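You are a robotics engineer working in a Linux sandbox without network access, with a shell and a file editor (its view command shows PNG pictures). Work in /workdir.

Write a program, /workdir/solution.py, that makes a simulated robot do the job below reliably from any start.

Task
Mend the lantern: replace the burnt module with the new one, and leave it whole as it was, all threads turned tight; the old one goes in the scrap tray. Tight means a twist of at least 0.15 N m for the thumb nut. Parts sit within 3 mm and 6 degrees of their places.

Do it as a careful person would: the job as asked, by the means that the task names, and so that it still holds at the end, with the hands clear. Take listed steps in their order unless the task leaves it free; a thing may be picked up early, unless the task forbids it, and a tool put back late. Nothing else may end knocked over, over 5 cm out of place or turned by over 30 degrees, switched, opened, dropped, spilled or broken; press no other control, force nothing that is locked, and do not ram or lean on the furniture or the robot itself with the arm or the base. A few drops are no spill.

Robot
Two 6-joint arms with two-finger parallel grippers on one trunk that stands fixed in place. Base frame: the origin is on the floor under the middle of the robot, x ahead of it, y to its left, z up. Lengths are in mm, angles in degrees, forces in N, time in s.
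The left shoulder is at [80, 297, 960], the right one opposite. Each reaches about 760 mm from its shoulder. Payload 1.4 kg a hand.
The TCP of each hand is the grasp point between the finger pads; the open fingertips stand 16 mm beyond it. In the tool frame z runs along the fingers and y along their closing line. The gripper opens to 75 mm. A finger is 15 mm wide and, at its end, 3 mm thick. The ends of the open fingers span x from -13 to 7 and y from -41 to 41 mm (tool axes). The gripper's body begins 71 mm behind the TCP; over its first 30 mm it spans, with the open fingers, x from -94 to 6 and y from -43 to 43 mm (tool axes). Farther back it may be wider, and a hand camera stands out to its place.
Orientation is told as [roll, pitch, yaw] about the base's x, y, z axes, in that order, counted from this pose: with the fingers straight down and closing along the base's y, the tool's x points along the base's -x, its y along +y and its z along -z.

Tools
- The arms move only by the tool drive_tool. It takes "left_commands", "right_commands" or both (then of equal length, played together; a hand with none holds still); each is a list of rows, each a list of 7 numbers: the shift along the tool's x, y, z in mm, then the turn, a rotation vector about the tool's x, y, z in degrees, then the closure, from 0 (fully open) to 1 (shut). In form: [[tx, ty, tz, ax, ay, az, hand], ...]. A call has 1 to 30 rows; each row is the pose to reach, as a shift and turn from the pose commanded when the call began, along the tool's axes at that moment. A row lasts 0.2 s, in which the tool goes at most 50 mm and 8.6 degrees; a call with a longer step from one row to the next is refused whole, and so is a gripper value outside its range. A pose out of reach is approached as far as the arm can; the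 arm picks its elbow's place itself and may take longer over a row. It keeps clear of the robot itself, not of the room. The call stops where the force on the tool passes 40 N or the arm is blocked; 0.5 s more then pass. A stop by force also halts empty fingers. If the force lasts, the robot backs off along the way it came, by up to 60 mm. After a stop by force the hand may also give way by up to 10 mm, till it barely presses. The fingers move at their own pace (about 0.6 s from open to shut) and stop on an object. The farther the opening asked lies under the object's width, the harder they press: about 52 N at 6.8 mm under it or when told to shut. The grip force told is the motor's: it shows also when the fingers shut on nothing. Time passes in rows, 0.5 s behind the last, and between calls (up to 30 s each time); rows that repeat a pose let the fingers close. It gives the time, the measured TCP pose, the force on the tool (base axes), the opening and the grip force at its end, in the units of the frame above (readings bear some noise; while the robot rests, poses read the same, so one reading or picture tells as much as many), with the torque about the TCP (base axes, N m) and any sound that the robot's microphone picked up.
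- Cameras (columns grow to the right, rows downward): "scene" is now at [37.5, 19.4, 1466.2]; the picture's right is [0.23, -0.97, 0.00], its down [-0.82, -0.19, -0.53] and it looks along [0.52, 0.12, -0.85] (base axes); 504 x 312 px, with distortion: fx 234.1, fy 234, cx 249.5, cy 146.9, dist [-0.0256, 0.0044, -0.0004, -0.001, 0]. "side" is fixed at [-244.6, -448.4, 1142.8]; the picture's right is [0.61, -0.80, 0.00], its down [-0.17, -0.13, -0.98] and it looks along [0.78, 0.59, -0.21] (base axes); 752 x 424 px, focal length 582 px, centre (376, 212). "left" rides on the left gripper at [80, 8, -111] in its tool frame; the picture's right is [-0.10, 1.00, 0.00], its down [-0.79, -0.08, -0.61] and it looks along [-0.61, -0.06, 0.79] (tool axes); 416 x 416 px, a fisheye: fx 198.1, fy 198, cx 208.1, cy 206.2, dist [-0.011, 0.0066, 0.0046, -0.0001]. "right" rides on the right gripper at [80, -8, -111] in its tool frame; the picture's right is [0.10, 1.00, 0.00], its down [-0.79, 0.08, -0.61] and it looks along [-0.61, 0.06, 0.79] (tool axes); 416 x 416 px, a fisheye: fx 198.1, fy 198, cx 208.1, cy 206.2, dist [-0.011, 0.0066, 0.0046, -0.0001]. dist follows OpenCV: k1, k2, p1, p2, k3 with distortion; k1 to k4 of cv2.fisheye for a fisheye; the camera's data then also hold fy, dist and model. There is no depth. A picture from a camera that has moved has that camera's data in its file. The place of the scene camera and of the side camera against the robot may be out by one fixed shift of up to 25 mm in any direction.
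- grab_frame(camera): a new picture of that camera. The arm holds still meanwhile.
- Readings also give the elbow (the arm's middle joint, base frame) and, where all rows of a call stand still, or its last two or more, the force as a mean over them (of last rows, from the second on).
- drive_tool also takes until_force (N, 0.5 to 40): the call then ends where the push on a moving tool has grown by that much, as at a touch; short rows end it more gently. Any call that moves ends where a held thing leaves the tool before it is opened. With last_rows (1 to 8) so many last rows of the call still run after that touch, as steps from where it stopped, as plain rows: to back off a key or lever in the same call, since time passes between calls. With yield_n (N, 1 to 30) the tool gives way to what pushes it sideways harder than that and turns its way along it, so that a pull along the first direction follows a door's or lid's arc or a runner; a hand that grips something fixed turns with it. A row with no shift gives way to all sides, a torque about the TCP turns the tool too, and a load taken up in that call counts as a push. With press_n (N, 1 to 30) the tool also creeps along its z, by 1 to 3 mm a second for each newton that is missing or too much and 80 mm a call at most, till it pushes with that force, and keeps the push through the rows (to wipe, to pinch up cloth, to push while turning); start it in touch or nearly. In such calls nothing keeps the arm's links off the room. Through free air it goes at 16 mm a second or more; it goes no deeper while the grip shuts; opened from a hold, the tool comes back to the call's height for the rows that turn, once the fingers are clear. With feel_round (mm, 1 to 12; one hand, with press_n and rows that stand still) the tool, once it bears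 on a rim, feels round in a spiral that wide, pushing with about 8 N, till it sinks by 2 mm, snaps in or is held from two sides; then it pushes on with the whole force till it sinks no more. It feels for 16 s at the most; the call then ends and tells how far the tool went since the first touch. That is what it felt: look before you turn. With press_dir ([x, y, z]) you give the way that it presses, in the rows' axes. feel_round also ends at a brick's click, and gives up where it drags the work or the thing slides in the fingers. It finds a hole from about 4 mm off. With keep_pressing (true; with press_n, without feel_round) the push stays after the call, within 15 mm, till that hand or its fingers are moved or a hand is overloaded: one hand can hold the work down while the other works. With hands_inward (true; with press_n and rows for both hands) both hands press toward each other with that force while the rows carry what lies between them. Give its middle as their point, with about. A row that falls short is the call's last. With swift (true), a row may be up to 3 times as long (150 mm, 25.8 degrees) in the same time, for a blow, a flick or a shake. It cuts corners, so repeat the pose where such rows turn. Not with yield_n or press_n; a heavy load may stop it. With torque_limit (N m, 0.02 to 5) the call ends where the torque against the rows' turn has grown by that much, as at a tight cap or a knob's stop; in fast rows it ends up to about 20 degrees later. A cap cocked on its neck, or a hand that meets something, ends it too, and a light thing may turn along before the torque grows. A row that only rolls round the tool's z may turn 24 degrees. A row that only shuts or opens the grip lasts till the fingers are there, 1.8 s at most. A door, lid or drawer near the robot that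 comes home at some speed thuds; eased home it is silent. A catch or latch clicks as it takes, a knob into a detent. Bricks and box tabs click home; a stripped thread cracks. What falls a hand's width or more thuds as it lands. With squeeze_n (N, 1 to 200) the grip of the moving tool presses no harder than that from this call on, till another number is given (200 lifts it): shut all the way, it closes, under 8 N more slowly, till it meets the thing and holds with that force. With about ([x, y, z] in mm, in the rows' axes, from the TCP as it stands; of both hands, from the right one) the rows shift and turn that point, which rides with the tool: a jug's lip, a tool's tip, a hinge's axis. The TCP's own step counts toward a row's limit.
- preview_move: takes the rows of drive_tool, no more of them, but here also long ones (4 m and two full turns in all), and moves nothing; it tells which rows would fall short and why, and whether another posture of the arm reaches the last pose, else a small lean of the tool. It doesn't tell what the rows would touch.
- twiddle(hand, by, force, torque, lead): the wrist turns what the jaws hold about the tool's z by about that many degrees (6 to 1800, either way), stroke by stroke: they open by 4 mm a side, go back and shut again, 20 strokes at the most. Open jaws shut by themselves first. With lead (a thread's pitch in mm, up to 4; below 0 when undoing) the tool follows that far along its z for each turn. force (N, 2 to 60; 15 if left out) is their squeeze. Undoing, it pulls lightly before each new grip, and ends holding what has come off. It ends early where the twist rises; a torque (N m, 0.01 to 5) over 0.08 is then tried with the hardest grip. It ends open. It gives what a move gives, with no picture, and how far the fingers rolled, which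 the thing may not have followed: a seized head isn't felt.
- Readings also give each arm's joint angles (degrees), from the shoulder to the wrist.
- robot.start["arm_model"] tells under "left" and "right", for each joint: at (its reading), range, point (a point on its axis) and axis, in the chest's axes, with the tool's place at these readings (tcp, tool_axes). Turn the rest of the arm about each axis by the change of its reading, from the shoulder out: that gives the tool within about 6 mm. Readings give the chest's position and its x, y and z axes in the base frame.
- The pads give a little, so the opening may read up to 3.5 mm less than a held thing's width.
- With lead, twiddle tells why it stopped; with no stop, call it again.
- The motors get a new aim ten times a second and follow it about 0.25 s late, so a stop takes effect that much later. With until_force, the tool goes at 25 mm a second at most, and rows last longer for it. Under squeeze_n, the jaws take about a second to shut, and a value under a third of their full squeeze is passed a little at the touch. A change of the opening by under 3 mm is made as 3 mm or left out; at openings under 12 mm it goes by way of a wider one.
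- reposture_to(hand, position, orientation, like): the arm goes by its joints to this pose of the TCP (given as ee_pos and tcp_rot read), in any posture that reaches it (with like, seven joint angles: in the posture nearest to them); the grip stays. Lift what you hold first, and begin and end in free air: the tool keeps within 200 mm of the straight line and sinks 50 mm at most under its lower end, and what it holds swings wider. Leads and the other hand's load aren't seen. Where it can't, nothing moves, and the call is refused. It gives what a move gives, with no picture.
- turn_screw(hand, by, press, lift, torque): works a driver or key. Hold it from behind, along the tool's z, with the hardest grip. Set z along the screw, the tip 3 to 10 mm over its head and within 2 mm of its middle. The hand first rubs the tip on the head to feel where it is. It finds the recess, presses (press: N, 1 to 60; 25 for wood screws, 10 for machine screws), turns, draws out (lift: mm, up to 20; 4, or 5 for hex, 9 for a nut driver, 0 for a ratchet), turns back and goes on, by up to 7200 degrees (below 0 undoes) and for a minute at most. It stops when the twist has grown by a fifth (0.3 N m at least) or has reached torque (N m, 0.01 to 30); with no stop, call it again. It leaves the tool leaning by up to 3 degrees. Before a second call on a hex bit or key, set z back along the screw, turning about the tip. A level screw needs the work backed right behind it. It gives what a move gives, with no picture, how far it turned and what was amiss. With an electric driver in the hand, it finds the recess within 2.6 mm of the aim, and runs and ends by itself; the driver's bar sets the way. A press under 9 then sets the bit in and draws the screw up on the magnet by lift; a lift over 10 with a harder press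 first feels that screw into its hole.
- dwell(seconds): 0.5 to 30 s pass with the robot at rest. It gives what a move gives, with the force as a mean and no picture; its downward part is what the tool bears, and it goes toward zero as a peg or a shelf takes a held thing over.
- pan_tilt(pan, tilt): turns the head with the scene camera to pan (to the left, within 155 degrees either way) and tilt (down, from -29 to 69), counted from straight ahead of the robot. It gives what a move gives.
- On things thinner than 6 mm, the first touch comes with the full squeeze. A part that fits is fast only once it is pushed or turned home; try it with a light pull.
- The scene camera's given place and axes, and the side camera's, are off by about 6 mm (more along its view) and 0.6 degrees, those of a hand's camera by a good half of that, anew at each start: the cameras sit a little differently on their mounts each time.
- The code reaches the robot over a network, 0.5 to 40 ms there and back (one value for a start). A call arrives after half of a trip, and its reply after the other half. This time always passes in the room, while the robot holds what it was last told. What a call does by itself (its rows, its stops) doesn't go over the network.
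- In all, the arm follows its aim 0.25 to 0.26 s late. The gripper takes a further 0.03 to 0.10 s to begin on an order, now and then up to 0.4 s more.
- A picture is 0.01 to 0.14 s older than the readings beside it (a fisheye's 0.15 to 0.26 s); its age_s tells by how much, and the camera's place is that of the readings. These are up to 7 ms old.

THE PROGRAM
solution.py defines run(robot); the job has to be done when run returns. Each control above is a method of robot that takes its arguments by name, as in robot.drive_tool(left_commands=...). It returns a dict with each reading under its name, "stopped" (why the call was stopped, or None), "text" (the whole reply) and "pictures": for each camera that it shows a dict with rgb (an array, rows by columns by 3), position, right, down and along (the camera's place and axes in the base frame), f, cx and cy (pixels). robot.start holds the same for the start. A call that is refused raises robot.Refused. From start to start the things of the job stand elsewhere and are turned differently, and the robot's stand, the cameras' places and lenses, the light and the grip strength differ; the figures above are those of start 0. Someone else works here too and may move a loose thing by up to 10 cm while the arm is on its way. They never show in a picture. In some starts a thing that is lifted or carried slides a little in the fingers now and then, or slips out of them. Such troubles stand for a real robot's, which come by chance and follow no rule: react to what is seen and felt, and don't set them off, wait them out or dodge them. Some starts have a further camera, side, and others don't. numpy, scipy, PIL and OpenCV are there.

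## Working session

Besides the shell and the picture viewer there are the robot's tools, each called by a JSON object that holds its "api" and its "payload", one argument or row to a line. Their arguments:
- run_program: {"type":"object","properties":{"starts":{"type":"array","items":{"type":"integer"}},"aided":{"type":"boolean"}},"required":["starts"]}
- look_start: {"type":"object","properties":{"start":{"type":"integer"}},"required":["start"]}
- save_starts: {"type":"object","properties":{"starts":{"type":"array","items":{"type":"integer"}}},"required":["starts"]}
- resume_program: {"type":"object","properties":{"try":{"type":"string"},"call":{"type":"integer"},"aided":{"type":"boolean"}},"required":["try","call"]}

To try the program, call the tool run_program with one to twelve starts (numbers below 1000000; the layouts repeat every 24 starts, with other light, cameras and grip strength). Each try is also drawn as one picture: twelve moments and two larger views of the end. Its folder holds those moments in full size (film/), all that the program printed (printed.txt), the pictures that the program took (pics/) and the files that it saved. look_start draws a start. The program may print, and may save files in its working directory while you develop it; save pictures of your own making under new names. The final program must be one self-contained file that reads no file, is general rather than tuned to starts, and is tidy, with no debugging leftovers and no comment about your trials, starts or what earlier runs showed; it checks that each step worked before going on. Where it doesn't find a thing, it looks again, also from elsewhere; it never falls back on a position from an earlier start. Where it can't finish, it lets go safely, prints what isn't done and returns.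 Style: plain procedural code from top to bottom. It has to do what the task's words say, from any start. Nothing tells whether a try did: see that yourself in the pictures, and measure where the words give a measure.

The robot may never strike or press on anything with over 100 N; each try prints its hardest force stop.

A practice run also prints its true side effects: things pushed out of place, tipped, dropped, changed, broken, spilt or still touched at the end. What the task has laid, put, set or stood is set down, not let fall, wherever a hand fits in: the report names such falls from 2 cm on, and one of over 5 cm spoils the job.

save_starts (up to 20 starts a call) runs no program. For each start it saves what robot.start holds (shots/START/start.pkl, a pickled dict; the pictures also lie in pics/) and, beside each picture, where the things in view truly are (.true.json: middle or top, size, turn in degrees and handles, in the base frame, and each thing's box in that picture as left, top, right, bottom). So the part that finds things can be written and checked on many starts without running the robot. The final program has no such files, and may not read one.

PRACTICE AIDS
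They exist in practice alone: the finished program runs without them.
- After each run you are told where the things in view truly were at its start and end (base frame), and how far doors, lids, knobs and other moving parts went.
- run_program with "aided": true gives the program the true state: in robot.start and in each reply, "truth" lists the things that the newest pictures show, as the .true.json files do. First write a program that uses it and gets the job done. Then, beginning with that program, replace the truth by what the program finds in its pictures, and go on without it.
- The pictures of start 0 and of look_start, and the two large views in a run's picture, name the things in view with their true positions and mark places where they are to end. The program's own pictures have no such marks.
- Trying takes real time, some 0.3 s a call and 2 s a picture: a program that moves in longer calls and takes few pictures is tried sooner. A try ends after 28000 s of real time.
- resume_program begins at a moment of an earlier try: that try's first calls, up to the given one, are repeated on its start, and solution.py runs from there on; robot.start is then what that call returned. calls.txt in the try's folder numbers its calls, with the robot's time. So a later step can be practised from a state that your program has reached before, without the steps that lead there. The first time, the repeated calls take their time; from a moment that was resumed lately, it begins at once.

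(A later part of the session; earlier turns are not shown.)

View /workdir/w/a.png

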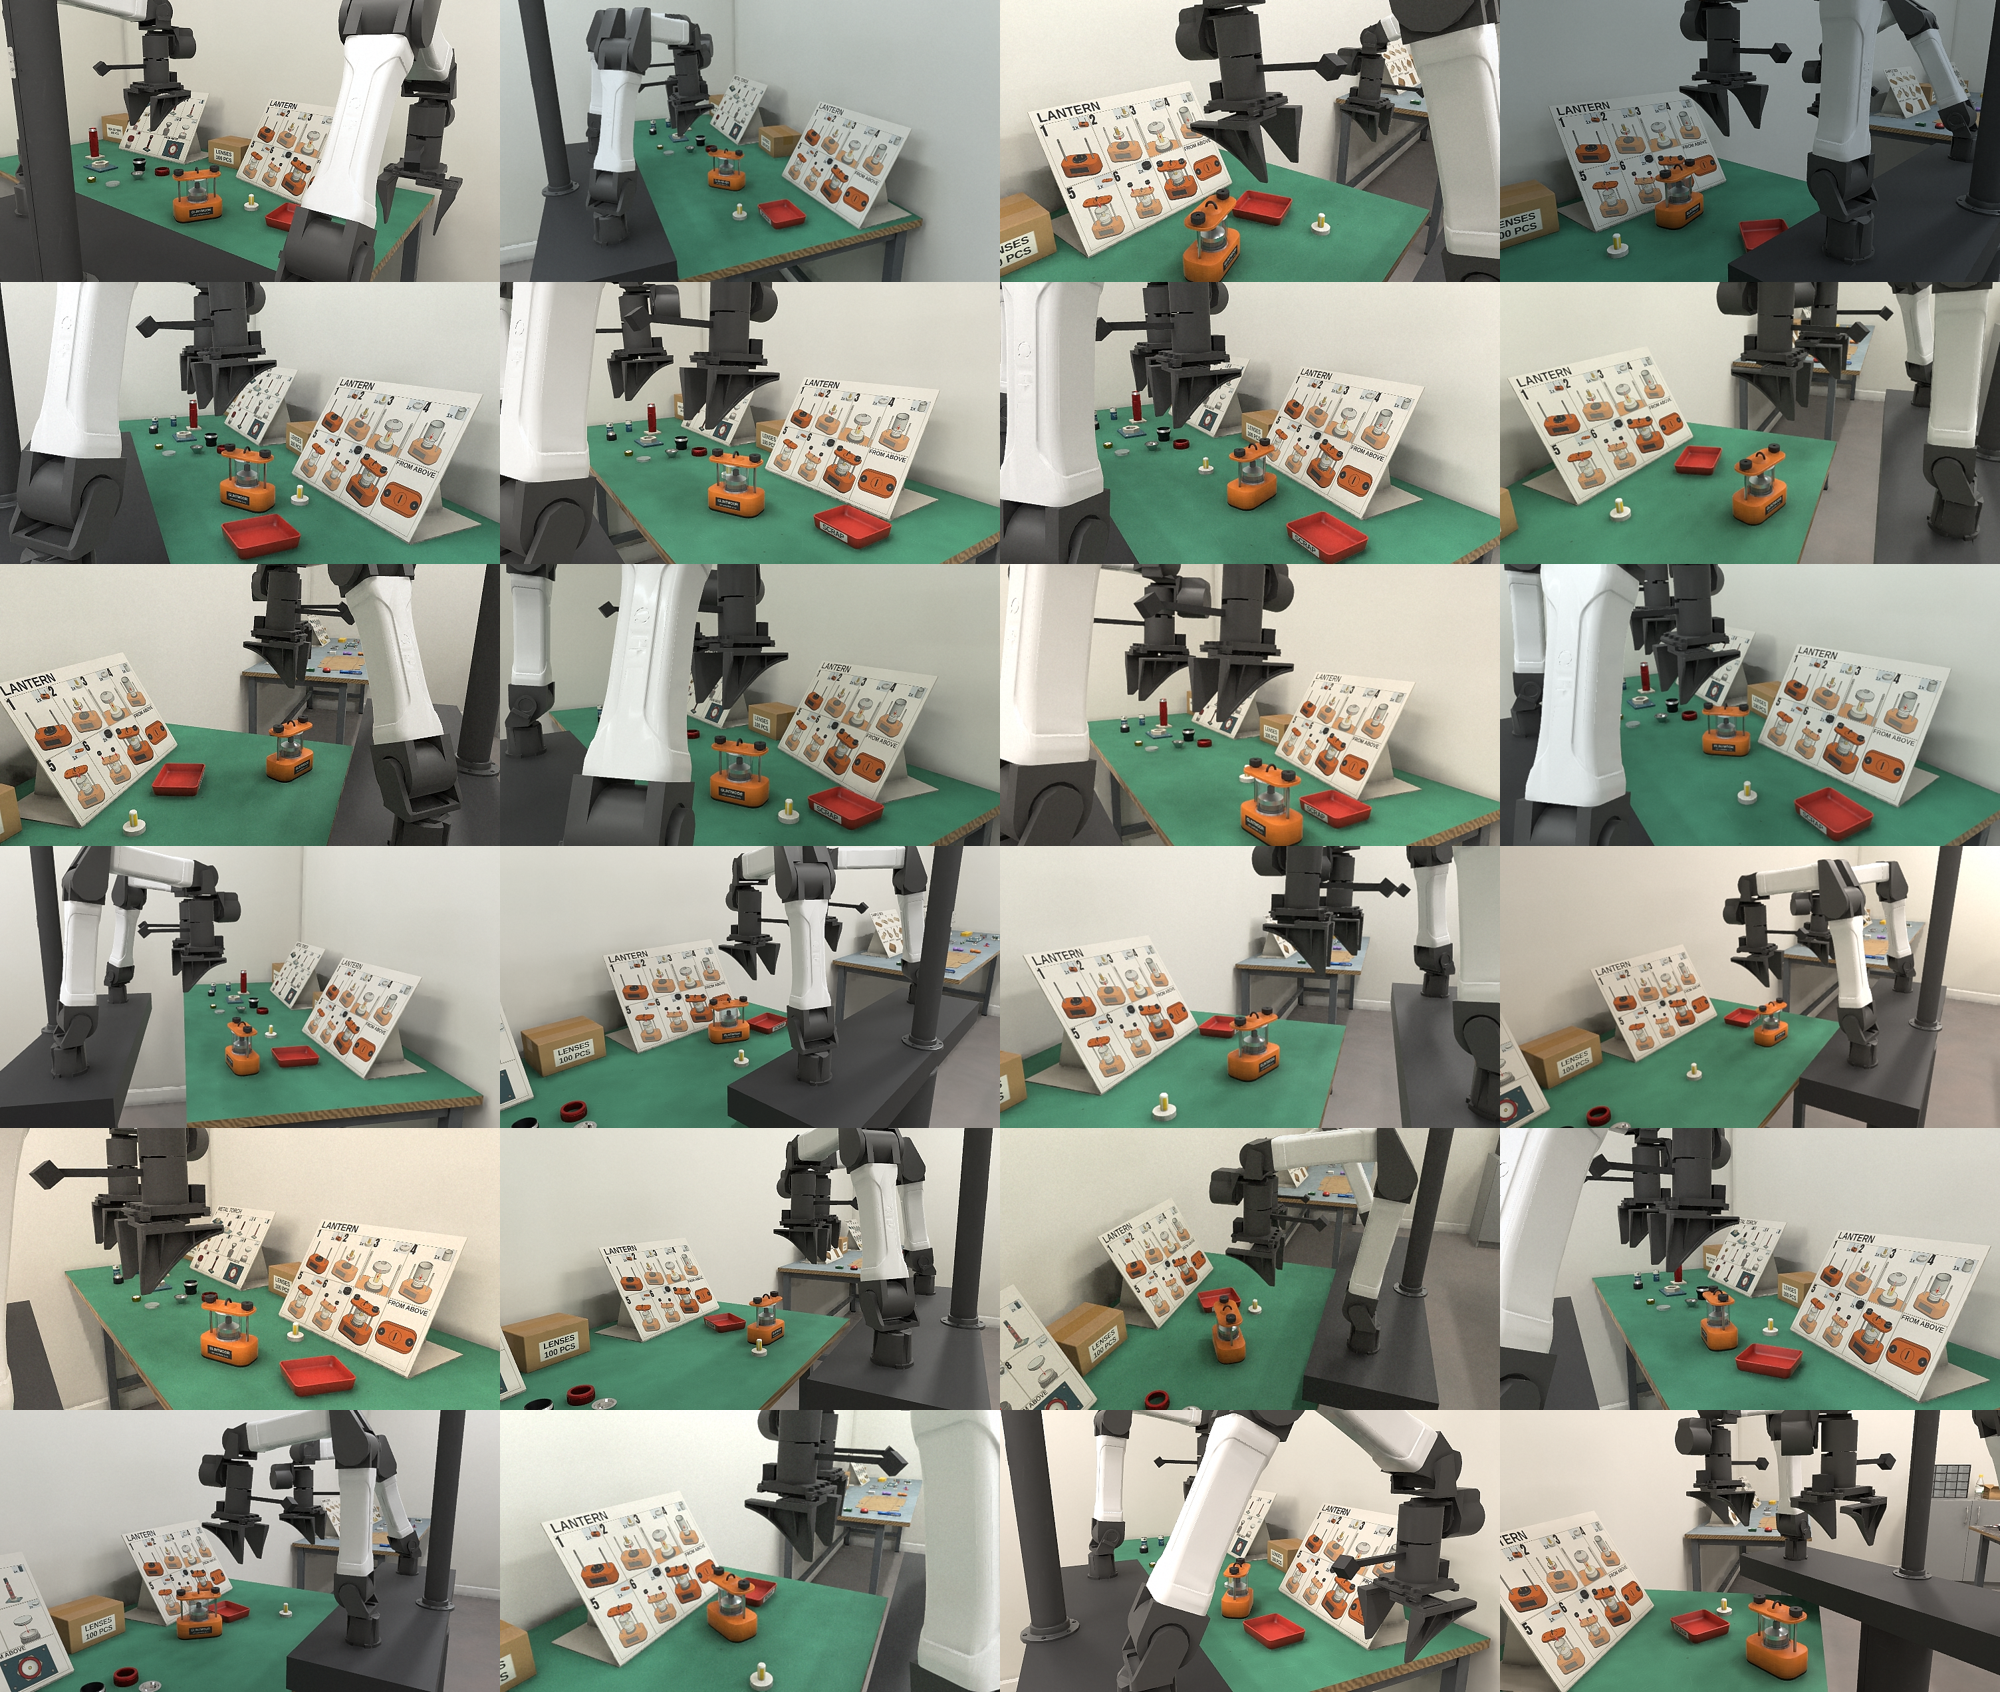

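View /workdir/w/b.png

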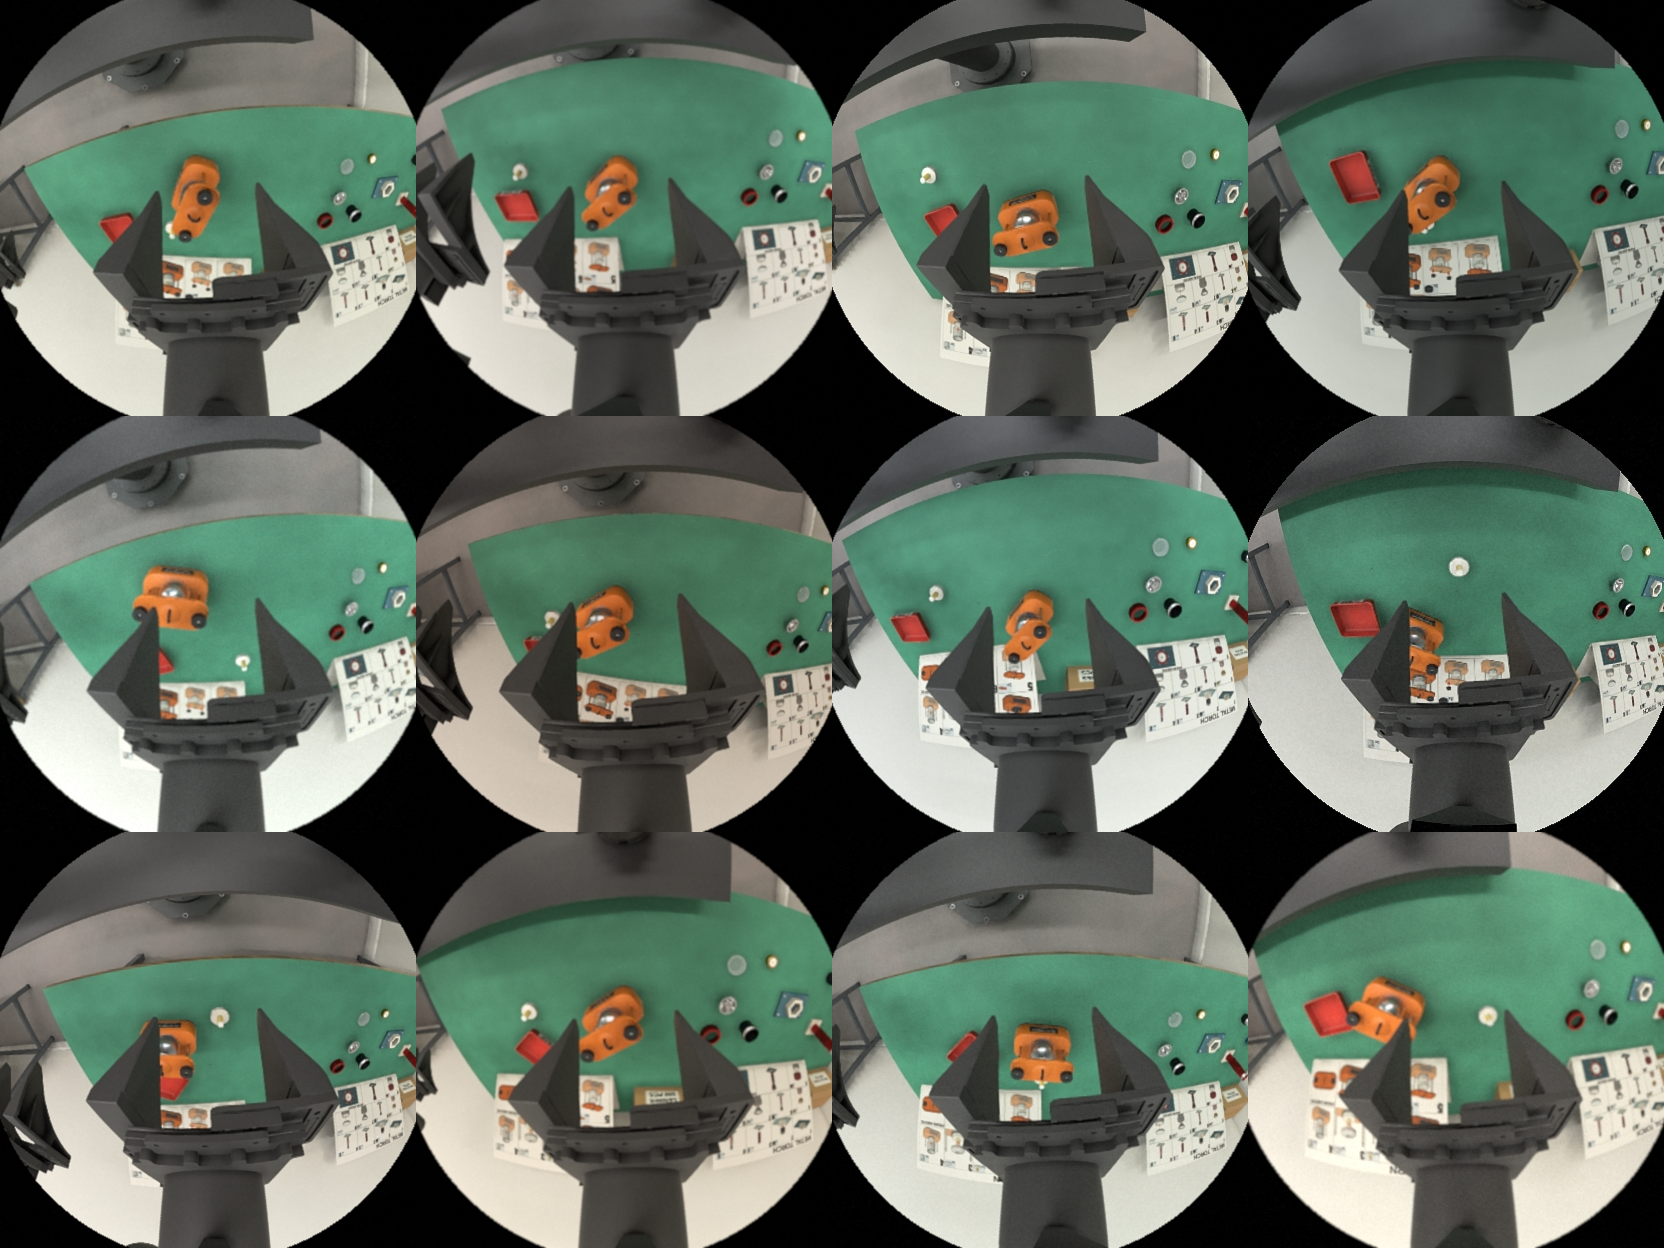

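```bash
cd /workdir; cat > solution.py <<'E'
import numpy as np, pickle, time, os
from scipy.spatial.transform import Rotation as Rot
R0=np.diag([-1.,1,-1])
def rot(rpy): return Rot.from_euler('xyz',rpy,degrees=True).as_matrix()@R0
def run(robot):
    s=robot.start
    print(os.getcwd(), [k for k in dir(robot) if not k.startswith('_')])
    print(s['truth'])
    cmd={h:[np.array(s[h+'_ee_pos'],float),rot(s[h+'_tcp_rot'])] for h in('left','right')}
    log=[]
    def go(h,p,rpy,g=0,step=30):
        p=np.array(p,float);R=rot(rpy)
        p0,Ra=cmd[h]
        d=Ra.T@(p-p0); w=Rot.from_matrix(Ra.T@R).as_rotvec(degrees=True)
        n=int(max(1,np.ceil(np.linalg.norm(d)/step),np.ceil(np.linalg.norm(w)/7)))
        rows=[[*(d*(i+1)/n),*(w*(i+1)/n),g] for i in range(n)]
        t=time.time()
        r=robot.drive_tool(**{h+'_commands':rows})
        cmd[h]=[p,R]
        print('GO',p,rpy,n,round(time.time()-t,2),list(r['pictures']),r['stopped'],r['t'],r[h+'_ee_pos'],r[h+'_tcp_rot'],r[h+'_ft_force'])
        log.append(r)
        return r
    def grab(c):
        t=time.time()
        r=robot.grab_frame(camera=c); log.append(r)
        print('GRAB',round(time.time()-t,2),r.get('t'),list(r))
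        return r
    r=go('left',[429,232,960],[0,0,0]); print(r['text']); r=grab('left'); print(r['text'])
    go('left',[429,232,910],[0,0,59]); grab('left')
    go('left',[429,232,910],[0,0,-31]); grab('left')
    go('left',[389,256,890],[0,0,-31]); grab('left')
    go('left',[389,256,890],[0,0,59]); grab('left')
    go('left',[389,256,890],[0,0,59],1); go('left',[389,256,890],[0,0,59],1); grab('left')
    go('left',[389,256,950],[0,0,0],0.5); go('left',[389,256,950],[0,0,0],0.5); grab('left')
    go('left',[556,151,950],[0,0,0]); grab('left')
    go('left',[556,151,820],[0,0,0]); grab('left')
    go('left',[556,151,950],[0,0,0])
    go('left',[620,60,950],[0,-20,-20]); grab('left')
    pickle.dump(log,open('log.pkl','wb'))
E
```

```text
(no output)
```

{"api": "run_program", "payload": {
  "starts": [0],
  "aided": true
}}

```text
start 0: the program ran to its end; ended at 22 s after 23 calls; force stops 0; side effects: none; picture: runs/003_start0/film.png
truly, at the start (base frame, mm): lantern base middle [429.0, 232.0, 804.0], turned -31.0 degrees; new module middle [556.0, 151.0, 760.0], turned 125.0 degrees; cone reflector middle [429.0, 232.0, 811.0], turned -31.0 degrees; lantern globe middle [429.0, 232.0, 818.0], turned -31.0 degrees; lantern hood middle [429.0, 232.0, 860.0], turned -31.0 degrees; thumb nut middle [389.0, 256.0, 863.0], turned -31.0 degrees; thumb nut middle [469.0, 207.0, 863.0], turned -31.0 degrees; burnt module middle [429.0, 232.0, 812.0], turned -31.0 degrees; scrap tray top [544.0, 12.0, 744.0], turned -176.0 degrees; scrap tray middle [544.0, 12.0, 753.0], turned -176.0 degrees
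truly, at the end (base frame, mm): lantern base middle [429.0, 232.0, 804.0], turned -31.0 degrees; new module middle [556.0, 151.0, 760.0], turned 125.0 degrees; cone reflector middle [428.0, 232.0, 811.0], turned -31.0 degrees; lantern globe middle [429.0, 232.0, 818.0], turned -31.0 degrees; lantern hood middle [429.0, 232.0, 860.0], turned -31.0 degrees; thumb nut middle [389.0, 256.0, 863.0], turned -31.0 degrees; thumb nut middle [469.0, 207.0, 863.0], turned -31.0 degrees; burnt module middle [429.0, 232.0, 812.0], turned -31.0 degrees; scrap tray top [544.0, 12.0, 744.0], turned -176.0 degrees; scrap tray middle [544.0, 12.0, 753.0], turned -176.0 degrees; leaflet middle [779.0, 130.0, 873.0], turned -105.0 degrees
, 0.0, 66.1, 80.4, 90.5, 9.0]
left_elbow: [221.0, 274.0, 1182.0]
right_ee_pos: [398.0, -301.1, 883.8]
right_tcp_rot: [-0.6, -0.2, 0.5]
right_ft_force: [0.4, -0.7, 0.1]
right_wrist_torque: [0.0, -0.02, -0.02]
right_opening: 75.0
right_grasp_force: 0.0
right_joint angles: [0.1, 26.8, 0.0, 93.4, 59.6, 90.6, -0.4]
right_elbow: [199.0, -299.9, 1195.9]
left joints allow a turn about the tool's z of: [130.0, -110.0]
chest position: [-0.0, -0.0, 959.9]
chest axes: [[1.0, 0.0, 0.0], [0.0, 1.0, 0.0], [0.0, 0.0, 1.0]]
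head pan, tilt: [13.1, 57.7]
GRAB 0.56 None ['stopped', 'text', 'taken', 'truth', 'pictures']
taken
GO [429. 232. 910.] [0, 0, 59] 9 0.79 [] None 3.9 [427.7, 231.3, 906.0] [1.2, 0.2, 58.2] [4.3, -0.4, 0.0]
GRAB 0.62 None ['stopped', 'text', 'taken', 'truth', 'pictures']
GO [429. 232. 910.] [0, 0, -31] 13 1.08 [] None 7.0 [431.1, 233.3, 911.5] [0.3, -0.5, -30.4] [1.0, 0.3, 0.6]
GRAB 0.74 None ['stopped', 'text', 'taken', 'truth', 'pictures']
GO [389. 256. 890.] [0, 0, -31] 2 0.35 [] None 8.0 [389.7, 254.6, 888.3] [0.0, 0.5, -30.7] [5.9, -1.8, 0.8]
GRAB 0.46 None ['stopped', 'text', 'taken', 'truth', 'pictures']
GO [389. 256. 890.] [0, 0, 59] 13 1.08 [] None 11.1 [388.6, 255.1, 887.1] [0.9, 0.2, 58.2] [4.6, -0.7, 0.9]
GRAB 0.5 None ['stopped', 'text', 'taken', 'truth', 'pictures']
GO [389. 256. 890.] [0, 0, 59] 1 0.73 [] None 12.2 [391.1, 254.0, 888.7] [-0.1, 0.1, 58.7] [2.4, -0.4, -0.4]
GO [389. 256. 890.] [0, 0, 59] 1 0.47 [] None 12.9 [391.1, 254.1, 888.7] [-0.1, 0.1, 58.7] [2.2, 0.2, -0.5]
GRAB 0.51 None ['stopped', 'text', 'taken', 'truth', 'pictures']
GO [389. 256. 950.] [0, 0, 0] 9 0.86 [] None 15.3 [389.2, 256.6, 949.8] [-0.2, -0.5, 0.6] [-3.7, 0.9, -1.2]
GO [389. 256. 950.] [0, 0, 0] 1 0.26 [] None 16.0 [389.3, 256.6, 949.8] [-0.2, -0.5, 0.6] [-2.2, 0.3, -2.1]
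GRAB 0.57 None ['stopped', 'text', 'taken', 'truth', 'pictures']
GO [556. 151. 950.] [0, 0, 0] 7 0.49 [] None 17.3 [468.9, 206.3, 953.9] [-0.3, -0.8, -0.1] [-3.7, 0.6, -1.0]
GRAB 0.58 None ['stopped', 'text', 'taken', 'truth', 'pictures']
GO [556. 151. 820.] [0, 0, 0] 5 0.58 [] None 18.9 [470.5, 205.1, 828.7] [-0.3, -1.0, -0.1] [1.2, 0.6, 1.3]
GRAB 0.49 None ['stopped', 'text', 'taken', 'truth', 'pictures']
GO [556. 151. 950.] [0, 0, 0] 5 0.98 [] None 20.4 [468.5, 206.5, 949.2] [-0.1, -0.2, -0.1] [-7.5, 1.6, -3.5]
GO [620.  60. 950.] [0, -20, -20] 5 0.54 [] None 21.9 [531.4, 115.6, 956.0] [-0.4, -20.8, -19.5] [1.7, -1.4, 1.4]
GRAB 0.47 None ['stopped', 'text', 'taken', 'truth', 'pictures']
```

```bash
cd /workdir; ls runs/003_start0 runs/003_start0/pics; head -c 3500 runs/003_start0/printed.txt; cat runs/003_start0/calls.txt | cut -c1-200; python3 -c "
import pickle,glob
f=glob.glob('runs/003_start0/**/log.pkl',recursive=True)+glob.glob('log.pkl');print(f)
L=pickle.load(open(f[0],'rb'))
print(L[16]['text']);print([ (k) for k in L[16]])
print({k:v for k,v in L[1]['pictures']['left'].items() if k!='rgb'})
"
```

```text
runs/003_start0:
calls.txt
film
film.png
log.pkl
pics
printed.txt
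solution.py

runs/003_start0/pics:
000_left.json
000_left.png
000_right.json
000_right.png
000_scene.json
000_scene.png
000_side.json
000_side.png
002_left.json
002_left.png
004_left.json
004_left.png
007_left.json
007_left.png
009_left.json
009_left.png
011_left.json
011_left.png
015_left.json
015_left.png
018_left.json
018_left.png
021_left.json
021_left.png
023_left.json
023_left.png
026_left.json
026_left.png
/workdir/runs/003_start0 ['Refused', 'start']
[{'name': 'lantern base', 'centre': [429.0, 232.0, 804.0], 'size': [124.0, 72.0, 128.0], 'yaw': -31.0, 'tilt': 0, 'foot_top_z': [740.0, 868.0]}, {'name': 'new module', 'centre': [556.0, 151.0, 760.0], 'size': [40.0, 40.0, 40.0], 'yaw': 125.0, 'tilt': 0, 'foot_top_z': [740.0, 780.0]}, {'name': 'cone reflector', 'centre': [429.0, 232.0, 811.0], 'size': [46.0, 44.0, 16.0], 'yaw': -31.0, 'tilt': 0, 'foot_top_z': [803.0, 819.0]}, {'name': 'lantern globe', 'centre': [429.0, 232.0, 818.0], 'size': [57.0, 57.0, 64.0], 'yaw': -31.0, 'tilt': 0, 'foot_top_z': [786.0, 850.0]}, {'name': 'lantern hood', 'centre': [429.0, 232.0, 860.0], 'size': [122.0, 58.0, 31.0], 'yaw': -31.0, 'tilt': 0, 'foot_top_z': [844.0, 875.0]}, {'name': 'thumb nut', 'centre': [389.0, 256.0, 863.0], 'size': [24.0, 24.0, 15.0], 'yaw': -31.0, 'tilt': 0, 'foot_top_z': [856.0, 871.0]}, {'name': 'thumb nut', 'centre': [469.0, 207.0, 863.0], 'size': [24.0, 24.0, 15.0], 'yaw': -31.0, 'tilt': 0, 'foot_top_z': [856.0, 871.0]}, {'name': 'burnt module', 'centre': [429.0, 232.0, 812.0], 'size': [40.0, 40.0, 40.0], 'yaw': -31.0, 'tilt': 0, 'foot_top_z': [792.0, 832.0]}, {'name': 'scrap tray', 'top': [544.0, 12.0, 744.0], 'size': [104.0, 84.0], 'yaw': -176.0}, {'name': 'scrap tray', 'centre': [544.0, 12.0, 753.0], 'size': [120.0, 100.0, 26.0], 'yaw': -176.0, 'tilt': 0, 'foot_top_z':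 [740.0, 766.0]}]
GO [429. 232. 960.] [0, 0, 0] 5 0.58 [] None 1.6 [428.3, 234.7, 962.5] [0.4, -0.8, -0.2] [-5.7, 2.4, -1.9]
t: 1.6
left_ee_pos: [428.3, 234.7, 962.5]
left_tcp_rot: [0.4, -0.8, -0.2]
left_ft_force: [-5.7, 2.4, -1.9]
left_wrist_torque: [0.03, -0.05, -0.04]
left_opening: 75.0
left_grasp_force: 0.0
left_joint angles: [9.2, 32.8, 0.0, 66.1, 80.4, 90.5, 9.0]
left_elbow: [221.0, 274.0, 1182.0]
right_ee_pos: [398.0, -301.1, 883.8]
right_tcp_rot: [-0.6, -0.2, 0.5]
right_ft_force: [0.4, -0.7, 0.1]
right_wrist_torque: [0.0, -0.02, -0.02]
right_opening: 75.0
right_grasp_force: 0.0
right_joint angles: [0.1, 26.8, 0.0, 93.4, 59.6, 90.6, -0.4]
right_elbow: [199.0, -299.9, 1195.9]
left joints allow a turn about the tool's z of: [130.0, -110.0]
chest position: [-0.0, -0.0, 959.9]
chest axes: [[1.0, 0.0, 0.0], [0.0, 1.0, 0.0], [0.0, 0.0, 1.0]]
head pan, tilt: [13.1, 57.7]
GRAB 0.56 None ['stopped', 'text', 'taken', 'truth', 'pictures']
taken
GO [429. 232. 910.] [0, 0, 59] 9 0.79 [] None 3.9 [427.7, 231.3, 906.0] [1.2, 0.2, 58.2] [4.3, -0.4, 0.0]
GRAB 0.62 None ['stopped', 'text', 'taken', 'truth', 'pictures']
GO [429. 232. 910.] [0, 0, -31] 13 1.08 [] None 7.0 [431.1, 233.3, 911.5] [0.3, -0.5, -30.4] [1.0, 0.3, 0.6]
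GRAB 0.74 None ['stopped', 'text', 'taken', 'truth', 'pictures']
GO [389. 256. 890.] [0, 0, -31] 2 0.35 [] None 8.0 [389.7, 254.6, 888.3] [0.0, 0.5, -30.7] [5.9, -1.8, 0.8]
GRAB 0.46 None ['stopped', 'text', 'taken', 'truth', 'pictures']
GO [389. 256. 890.] [0, 0, 59] 13 1.08 [] None 11.1 [388.6, 255.1, 887.1] [0.9, 0.2, 58.2] [4.6, -0.7, 0.9]
GRAB 0.5 None ['stopped', 'text', 'taken', 'truth', 'pictures']
GO [389. 256. 890.] [0, 0, 59] 1 0.73 [] None 12.2 [391.1, 254.0, 888.7] [-0.1, 0.1, 58.7] [2.4, -0.4, -0.4]
GO [389. 256. 890.] [0, 0, 59] 1 0.47 [] None 12.9 [391.1, 254.1, 888.7] [-0.1, 0.1, 58.7] [2.2, 0.2, -0.5]
GRAB 0.51 None ['stopped', 'text', 'taken', 'truth', 'pictures']
GO [389. 256. 950.] [0, 0, 0] 9 0.86 [] None 15.3 [389.2, 256.6, 949.8] [-0.2, -0.5, 0.6] [-3.7, 0.9, -1.2]
GO [389. 256. 950.] [0, 0, 0] 1 0.26 [] None 16.0 [389.3, 256.6, 949.1 1.6 s drive_tool
2 1.6 s grab_frame
3 3.9 s drive_tool
4 3.9 s grab_frame
5 7.0 s drive_tool
6 7.0 s grab_frame
7 8.0 s drive_tool
8 8.0 s grab_frame
9 11.1 s drive_tool
10 11.1 s grab_frame
11 12.2 s drive_tool
12 12.9 s drive_tool
13 12.9 s grab_frame
14 15.3 s drive_tool
15 16.0 s drive_tool
16 16.0 s grab_frame
17 17.3 s drive_tool
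18 17.3 s grab_frame
19 18.9 s drive_tool
20 18.9 s grab_frame
21 20.4 s drive_tool
22 21.9 s drive_tool
23 21.9 s grab_frame
['runs/003_start0/log.pkl']
t: 17.3
left_ee_pos: [468.9, 206.3, 953.9]
left_tcp_rot: [-0.3, -0.8, -0.1]
left_ft_force: [-3.7, 0.6, -1.0]
left_wrist_torque: [-0.05, -0.05, -0.01]
left_opening: 75.0
left_grasp_force: 0.1
left_joint angles: [11.6, 46.7, 0.0, 44.8, 87.6, 89.9, 11.5]
left_elbow: [267.8, 257.0, 1141.3]
left hand out of reach, approached as far as the arm can: row 4 (row 4: joint 4 at its end (1 is at the shoulder); short by 20.0 mm and 0.0 degrees)
right_ee_pos: [398.1, -301.2, 883.9]
right_tcp_rot: [-0.6, -0.2, 0.5]
right_ft_force: [-0.3, -0.4, -0.5]
right_wrist_torque: [-0.03, -0.03, 0.01]
right_opening: 75.0
right_grasp_force: 0.0
right_joint angles: [0.1, 26.8, 0.0, 93.4, 59.6, 90.6, -0.4]
right_elbow: [199.0, -299.9, 1195.9]
left joints allow a turn about the tool's z of: [130.0, -110.0]
chest position: [-0.0, -0.0, 959.9]
chest axes: [[1.0, 0.0, 0.0], [0.0, 1.0, 0.0], [0.0, 0.0, 1.0]]
head pan, tilt: [13.1, 57.7]
['stopped', 'text', 't', 'left_ee_pos', 'left_tcp_rot', 'left_ft_force', 'left_wrist_torque', 'left_opening', 'left_grasp_force', 'left_joint angles', 'left_elbow', 'left hand out of reach, approached as far as the arm can', 'right_ee_pos', 'right_tcp_rot', 'right_ft_force', 'right_wrist_torque', 'right_opening', 'right_grasp_force', 'right_joint angles', 'right_elbow', "left joints allow a turn about the tool's z of", 'chest position', 'chest axes', 'head pan, tilt', 'truth', 'pictures']
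{'position': array([ 345.3,  242.3, 1072.6]), 'right': array([0.1015, 0.9948, 0.0084]), 'down': array([ 0.778 , -0.0845,  0.6226]), 'along': array([ 0.62  , -0.0566, -0.7825]), 'f': 198.1, 'cx': 208.1, 'cy': 206.2, 'fy': 198.0, 'dist': array([-0.011 ,  0.0066,  0.0046, -0.0001]), 'model': 'fisheye', 'age_s': 0.217}
```

```bash
cd /workdir; cat > w/mont.py <<'E'
import sys,glob
from PIL import Image, ImageDraw
# usage: mont.py out cols scale x0,y0,x1,y1 files...
out,cols,sc,box=sys.argv[1],int(sys.argv[2]),float(sys.argv[3]),sys.argv[4]
fs=sys.argv[5:]
ims=[]
for f in fs:
    im=Image.open(f).convert('RGB')
    if box!='-': im=im.crop(tuple(map(int,box.split(','))))
    im=im.resize((int(im.width*sc),int(im.height*sc)),Image.BICUBIC)
    ImageDraw.Draw(im).text((3,3),f.split('/')[-1],fill=(255,255,0))
    ims.append(im)
w=max(i.width for i in ims);h=max(i.height for i in ims)
W=Image.new('RGB',(w*cols,h*((len(ims)+cols-1)//cols)))
for k,im in enumerate(ims): W.paste(im,(w*(k%cols),h*(k//cols)))
W.save(out)
E
P=runs/003_start0/pics; python3 w/mont.py w/a.png 3 2.5 90,70,330,310 $P/004_left.png $P/007_left.png $P/009_left.png $P/011_left.png $P/015_left.png $P/023_left.png
```

```text
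(no output)
```

View /workdir/w/a.png

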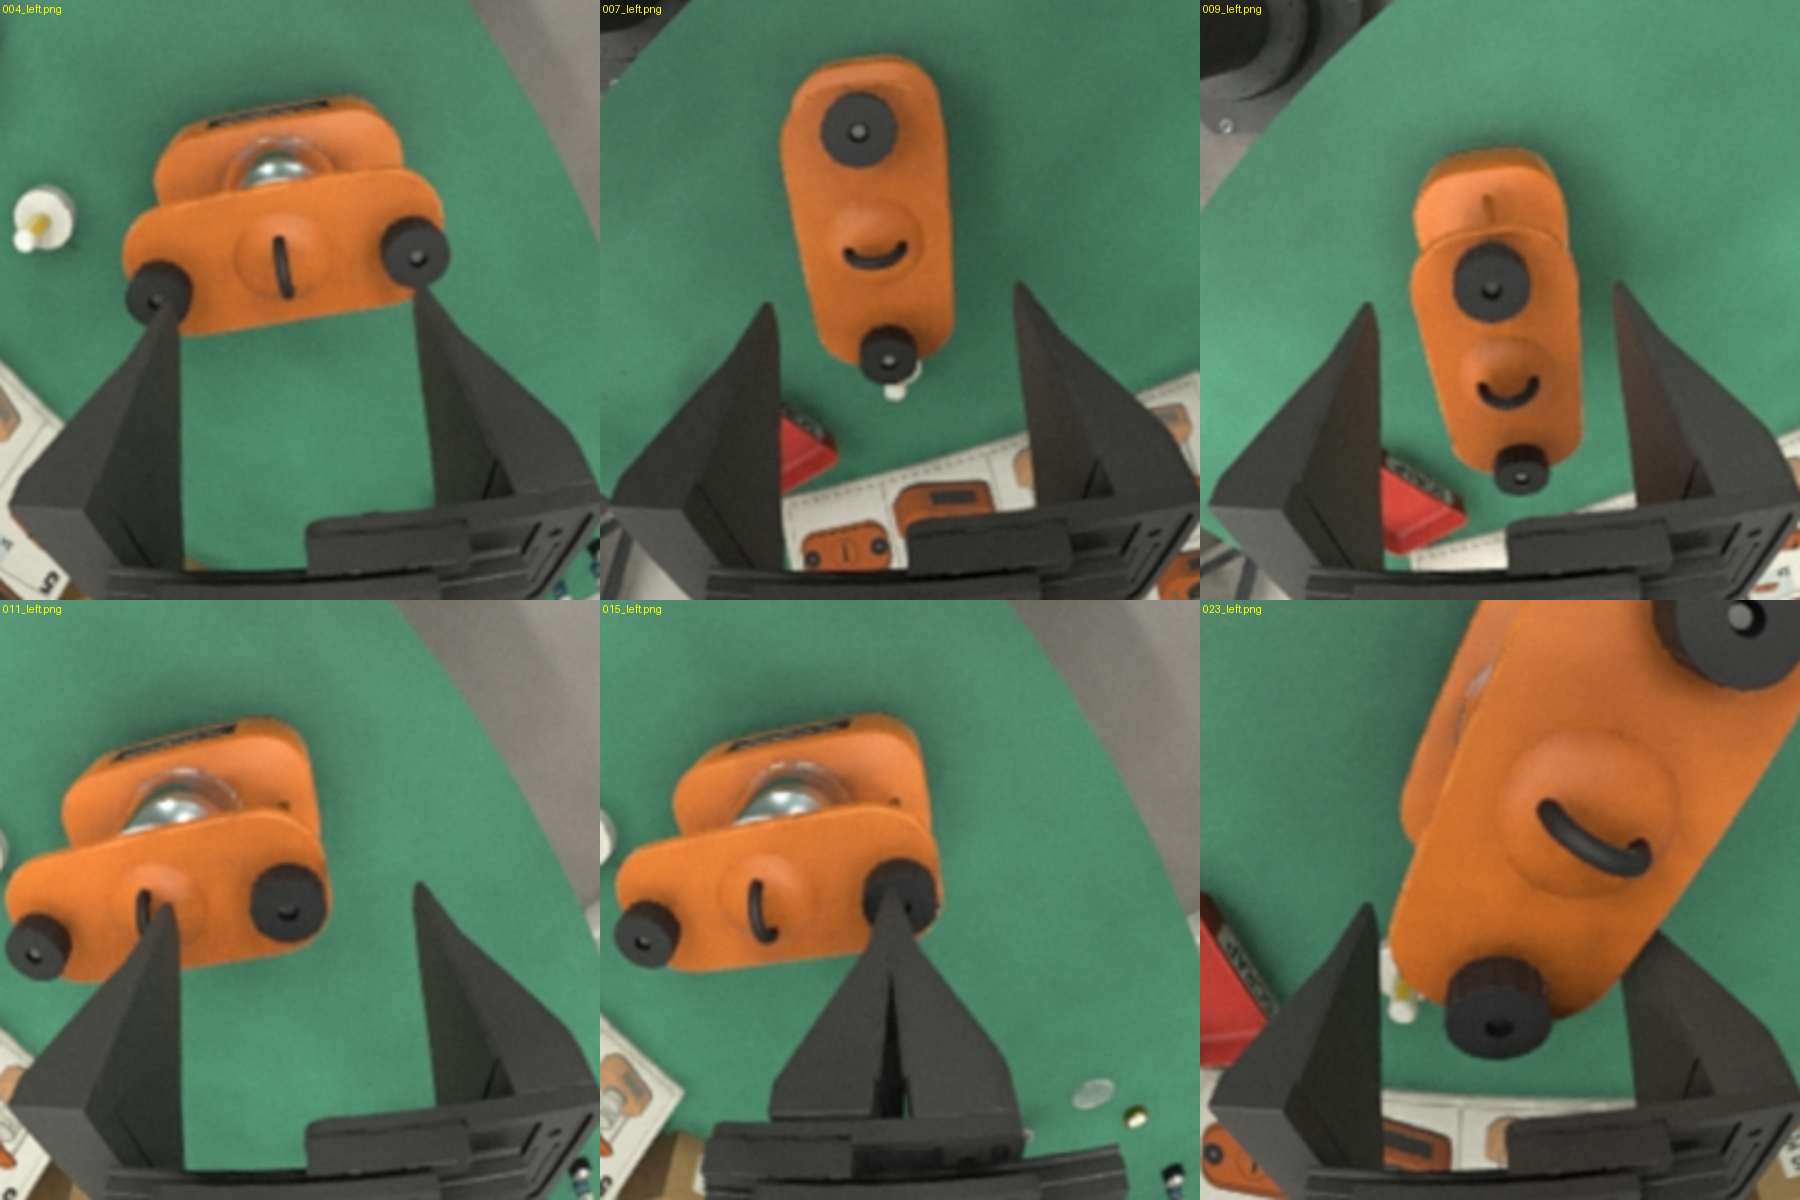

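```bash
cd /workdir; cat > w/kin0.py <<'E'
import numpy as np,pickle
from scipy.spatial.transform import Rotation as Rot
R0=np.diag([-1.,1,-1])
def rot(rpy): return Rot.from_euler('xyz',rpy,degrees=True).as_matrix()@R0
def fk(m,chest,q):
    R=np.eye(3);t=np.zeros(3)
    for a,p,d in zip(m['axis'],m['point'],np.array(q)-m['at']):
        a=np.array(a,float)
        if not a.any(): continue
        Q=Rot.from_rotvec(a/np.linalg.norm(a)*np.radians(d)).as_matrix()
        t=t+R@(p-Q@p);R=R@Q
    return R@m['tcp']+t+chest, R@np.array(m['tool_axes']).T
s=pickle.load(open('shots/0/start.pkl','rb'))
L=pickle.load(open('runs/003_start0/log.pkl','rb'))
for r in L:
    if 't' in r:
        p,R=fk(s['arm_model']['left'],np.array(s['chest position']),r['left_joint angles'])
        print(r['left_joint angles'],np.round(p-r['left_ee_pos'],2),np.round(Rot.from_matrix(R@rot(r['left_tcp_rot']).T).as_rotvec(degrees=True),2))
for k in range(1,24,4):
    r=pickle.load(open(f'shots/{k}/start.pkl','rb'))
    for h in('left','right'):
        p,R=fk(s['arm_model'][h],np.array(s['chest position']),r[h+'_joint angles'])
        c=r['pictures'][h]; Rt=rot(r[h+'_tcp_rot'])
        print(k,h,np.round(p-r[h+'_ee_pos'],2),np.round(Rot.from_matrix(R@Rt.T).as_rotvec(degrees=True),2),np.round(Rt.T@(c['position']-r[h+'_ee_pos']),1),np.round(Rt.T@c['along'],3),np.round(Rt.T@c['right'],3),c['f'],c['cx'],c['cy'],c['rgb'].shape)
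E
python3 w/kin0.py
```

```text
[9.2, 32.8, 0.0, 66.1, 80.4, 90.5, 9.0] [-0.17  0.19 -0.19] [-0.01  0.02 -0.01]
[4.7, 29.2, 0.0, 84.7, 67.2, 90.4, 62.9] [ 0.34  0.25 -0.18] [ 0.03 -0.07 -0.01]
[12.3, 33.5, 0.0, 76.7, 69.3, 90.2, -18.0] [-0.09  0.36 -0.34] [0.08 0.04 0.09]
[10.6, 25.5, 0.0, 94.5, 60.5, 90.2, -20.1] [-0.03 -0.28 -0.5 ] [ 0.03  0.01 -0.01]
[1.3, 21.3, 0.0, 100.7, 59.0, 90.2, 59.5] [-0.6   0.07 -0.15] [-0.08  0.11 -0.01]
[1.3, 20.9, 0.0, 100.9, 58.2, 89.8, 60.0] [-0.06 -0.26 -0.41] [-0.06  0.03 -0.01]
[1.3, 20.9, 0.0, 100.9, 58.2, 89.8, 60.0] [-0.06 -0.36 -0.41] [-0.06  0.03 -0.01]
[6.5, 22.7, 0.0, 84.1, 72.7, 89.9, 7.1] [ 0.21  0.12 -0.37] [ 0.04  0.01 -0.01]
[6.5, 22.7, 0.0, 84.1, 72.7, 89.9, 7.1] [ 0.11  0.12 -0.37] [ 0.04  0.01 -0.01]
[11.6, 46.7, 0.0, 44.8, 87.6, 89.9, 11.5] [-0.03  0.53 -0.35] [ 0.02 -0.07 -0.01]
[11.7, 48.1, 0.0, 71.0, 59.9, 89.9, 11.6] [-0.25  0.62 -0.22] [ 0.    0.03 -0.01]
[11.6, 47.4, 0.0, 44.7, 87.7, 89.9, 11.6] [ 0.17  0.29 -0.09] [-0.04  0.01  0.09]
[21.3, 48.2, 0.0, 41.7, 69.2, 90.2, 1.7] [ 0.08 -0.18  0.08] [-0.07 -0.09 -0.  ]
1 left [ 0.36  0.01 -0.29] [-0.08 -0.02 -0.01] [  79.1    7.3 -111.5] [-0.608 -0.061  0.791] [-0.099  0.995  0.001] 198.1 208.1 206.2 (416, 416, 3)
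1 right [-0.3   0.15  0.17] [ 0.01  0.01 -0.  ] [  80.2   -8.3 -111.7] [-0.609  0.059  0.791] [0.096 0.995 0.   ] 198.1 208.1 206.2 (416, 416, 3)
5 left [-0.44 -0.15 -0.33] [ 0.07  0.06 -0.1 ] [  81.4    7.  -111.2] [-0.609 -0.059  0.791] [-0.097  0.995 -0.   ] 198.1 208.1 206.2 (416, 416, 3)
5 right [ 0.   -0.04 -0.24] [-0.04  0.04  0.11] [  80.5   -8.3 -111.3] [-0.609  0.06   0.791] [0.099 0.995 0.001] 198.1 208.1 206.2 (416, 416, 3)
9 left [ 0.16 -0.26 -0.15] [-0.09 -0.02  0.09] [  79.1    7.6 -111.4] [-0.61 -0.06  0.79] [-0.097  0.995  0.   ] 198.1 208.1 206.2 (416, 416, 3)
9 right [ 0.07 -0.02 -0.31] [-0.04  0.03  0.01] [  79.9   -8.1 -111.6] [-0.609  0.06   0.791] [ 0.097  0.995 -0.001] 198.1 208.1 206.2 (416, 416, 3)
13 left [ 0.24 -0.03 -0.01] [-0.01 -0.13 -0.01] [  81.3    8.  -110.9] [-0.61  -0.059  0.79 ] [-0.097  0.995 -0.   ] 198.1 208.1 206.2 (416, 416, 3)
13 right [ 0.4  -0.04 -0.2 ] [ 0.05 -0.03 -0.  ] [  80.7   -7.6 -111.1] [-0.61  0.06  0.79] [0.098 0.995 0.   ] 198.1 208.1 206.2 (416, 416, 3)
17 left [-0.08 -0.03  0.02] [ 0.02 -0.03 -0.11] [  79.6    7.3 -111.5] [-0.608 -0.059  0.791] [-0.097  0.995 -0.   ] 198.1 208.1 206.2 (416, 416, 3)
17 right [ 0.09  0.22 -0.25] [ 0.06 -0.01 -0.  ] [  80.3   -8.2 -111.3] [-0.608  0.061  0.791] [ 0.098  0.995 -0.001] 198.1 208.1 206.2 (416, 416, 3)
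21 left [ 0.05 -0.14 -0.16] [-0.05 -0.04 -0.01] [  79.7    7.4 -111.3] [-0.609 -0.061  0.791] [-0.098  0.995  0.001] 198.1 208.1 206.2 (416, 416, 3)
21 right [-0.16 -0.13 -0.06] [-0.   -0.03  0.01] [  80.4   -8.3 -111.3] [-0.61  0.06  0.79] [0.098 0.995 0.   ] 198.1 208.1 206.2 (416, 416, 3)
```

```bash
cd /workdir; cat > w/ex.py <<'E'
import numpy as np, pickle, time, os
from scipy.spatial.transform import Rotation as Rot
np.set_printoptions(precision=2,suppress=True,linewidth=160)
R0=np.diag([-1.,1,-1]); J=[0,1,3,4,5,6]
def rot(rpy): return Rot.from_euler('xyz',rpy,degrees=True).as_matrix()@R0
def fk(m,q,jac=False):
    R=np.eye(3);t=np.zeros(3);ax=[];pt=[]
    for j,qq in zip(J,q):
        a=np.array(m['axis'][j],float);a/=np.linalg.norm(a);p=np.array(m['point'][j])
        ax.append(R@a);pt.append(R@p+t)
        Q=Rot.from_rotvec(a*np.radians(qq-m['at'][j])).as_matrix()
        t=t+R@(p-Q@p);R=R@Q
    p=R@m['tcp']+t
    U,_,V=np.linalg.svd(R@np.array(m['tool_axes']).T)
    if jac: return p+[0,0,960],U@V,np.array([[*np.cross(a,p-o),*a] for a,o in zip(ax,pt)]).T
    return p+[0,0,960],U@V
def ik(m,p,R,q):
    q=np.array(q,float)
    for i in range(20):
        a,B,Jm=fk(m,q,True)
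        e=np.r_[p-a,Rot.from_matrix(R@B.T).as_rotvec()]
        q=q+np.clip(np.degrees(np.linalg.solve(Jm,e)),-15,15)
    return q
class X:
    def __init__(s,robot):
        s.robot=robot; s.r=robot.start; s.log=[]
        s.model=s.r.get('arm_model') or pickle.load(open('/workdir/shots/0/start.pkl','rb'))['arm_model']
        s.cmd={h:s.meas(h) for h in('left','right')}
    def meas(s,h): return [np.array(s.r[h+'_ee_pos'],float),rot(s.r[h+'_tcp_rot'])]
    def q(s,h): return np.array(s.r[h+'_joint angles'])[J]
    def note(s,r,h,tag):
        s.r=r; s.log.append(r)
        extra=[l for l in r['text'].split('\n') if not l.startswith(('left_','right_','t:','chest','head','left joints','right joints'))]
        print(len(s.log),tag,'t',r['t'],r['stopped'],'p',r[h+'_ee_pos'],r[h+'_tcp_rot'],'F',r[h+'_ft_force'],'T',r[h+'_wrist_torque'],'o',r[h+'_opening'],r[h+'_grasp_force'],extra or '')
        return r
    def go(s,h,p,rpy,g=0,step=30,hold=0,**kw):
        p=np.array(p,float);R=rot(rpy) if np.size(rpy)==3 else rpy
        p0,Ra=s.cmd[h]
        d=Ra.T@(p-p0); w=Rot.from_matrix(Ra.T@R).as_rotvec(degrees=True)
        n=int(max(1,np.ceil(np.linalg.norm(d)/step),np.ceil(np.linalg.norm(w)/7)))
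        rows=[[*(d*(i+1)/n),*(w*(i+1)/n),g] for i in range(n)]
        r=s.robot.drive_tool(**{h+'_commands':rows+rows[-1:]*hold},**kw)
        s.cmd[h]=[p,R]
        s.note(r,h,'GO')
        if r['stopped'] or any('out of reach' in k for k in r): s.cmd[h]=s.meas(h)
        return r
    def call(s,name,h,**kw):
        t=time.time()
        r=getattr(s.robot,name)(**kw); s.note(r,h,name+' %.1fs'%(time.time()-t)); s.cmd[h]=s.meas(h); return r
    def grab(s,c,truth=()):
        r=s.robot.grab_frame(camera=c); r['reading']=s.r; s.log.append(r)
        for t in r.get('truth',[]):
            if t['name'] in truth: print('      ',t['name'],t.get('centre'),t['yaw'],t.get('tilt'),t.get('foot_top_z'))
        return r
    def save(s): pickle.dump(s.log,open('log.pkl','wb'))
E
cat > solution.py <<'E'
import sys; sys.path.insert(0,'/workdir/w')
from ex import *
def run(robot):
    x=X(robot); h='left'; m=x.model[h]
    def lag():
        qc=ik(m,*x.cmd[h],x.q(h)); print('        qc',qc,'lag',qc-x.q(h))
    P=np.array([389,256,900.])
    x.go(h,P,[0,0,0]); lag()
    for ax in range(3):
        for d in [1,2,3,4,6,8,6,4,2,0,-2,0]:
            p=P.copy();p[ax]+=d
            x.go(h,p,[0,0,0]); lag()
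    T=('thumb nut','lantern base')
    x.go(h,[389,256,900],[0,0,0],0.45,hold=3); x.grab(h)
    x.go(h,[389,256,876],[0,0,0],0.45); x.grab(h,T); x.grab('side')
    x.go(h,[389,256,876],[0,0,0],1,hold=5,squeeze_n=30); x.grab(h,T)
    for i in range(4):
        x.call('twiddle',h,hand=h,by=-360,force=30,lead=-1.0); x.grab(h,T)
    x.grab('side')
    x.save()
E
```

```text
(no output)
```

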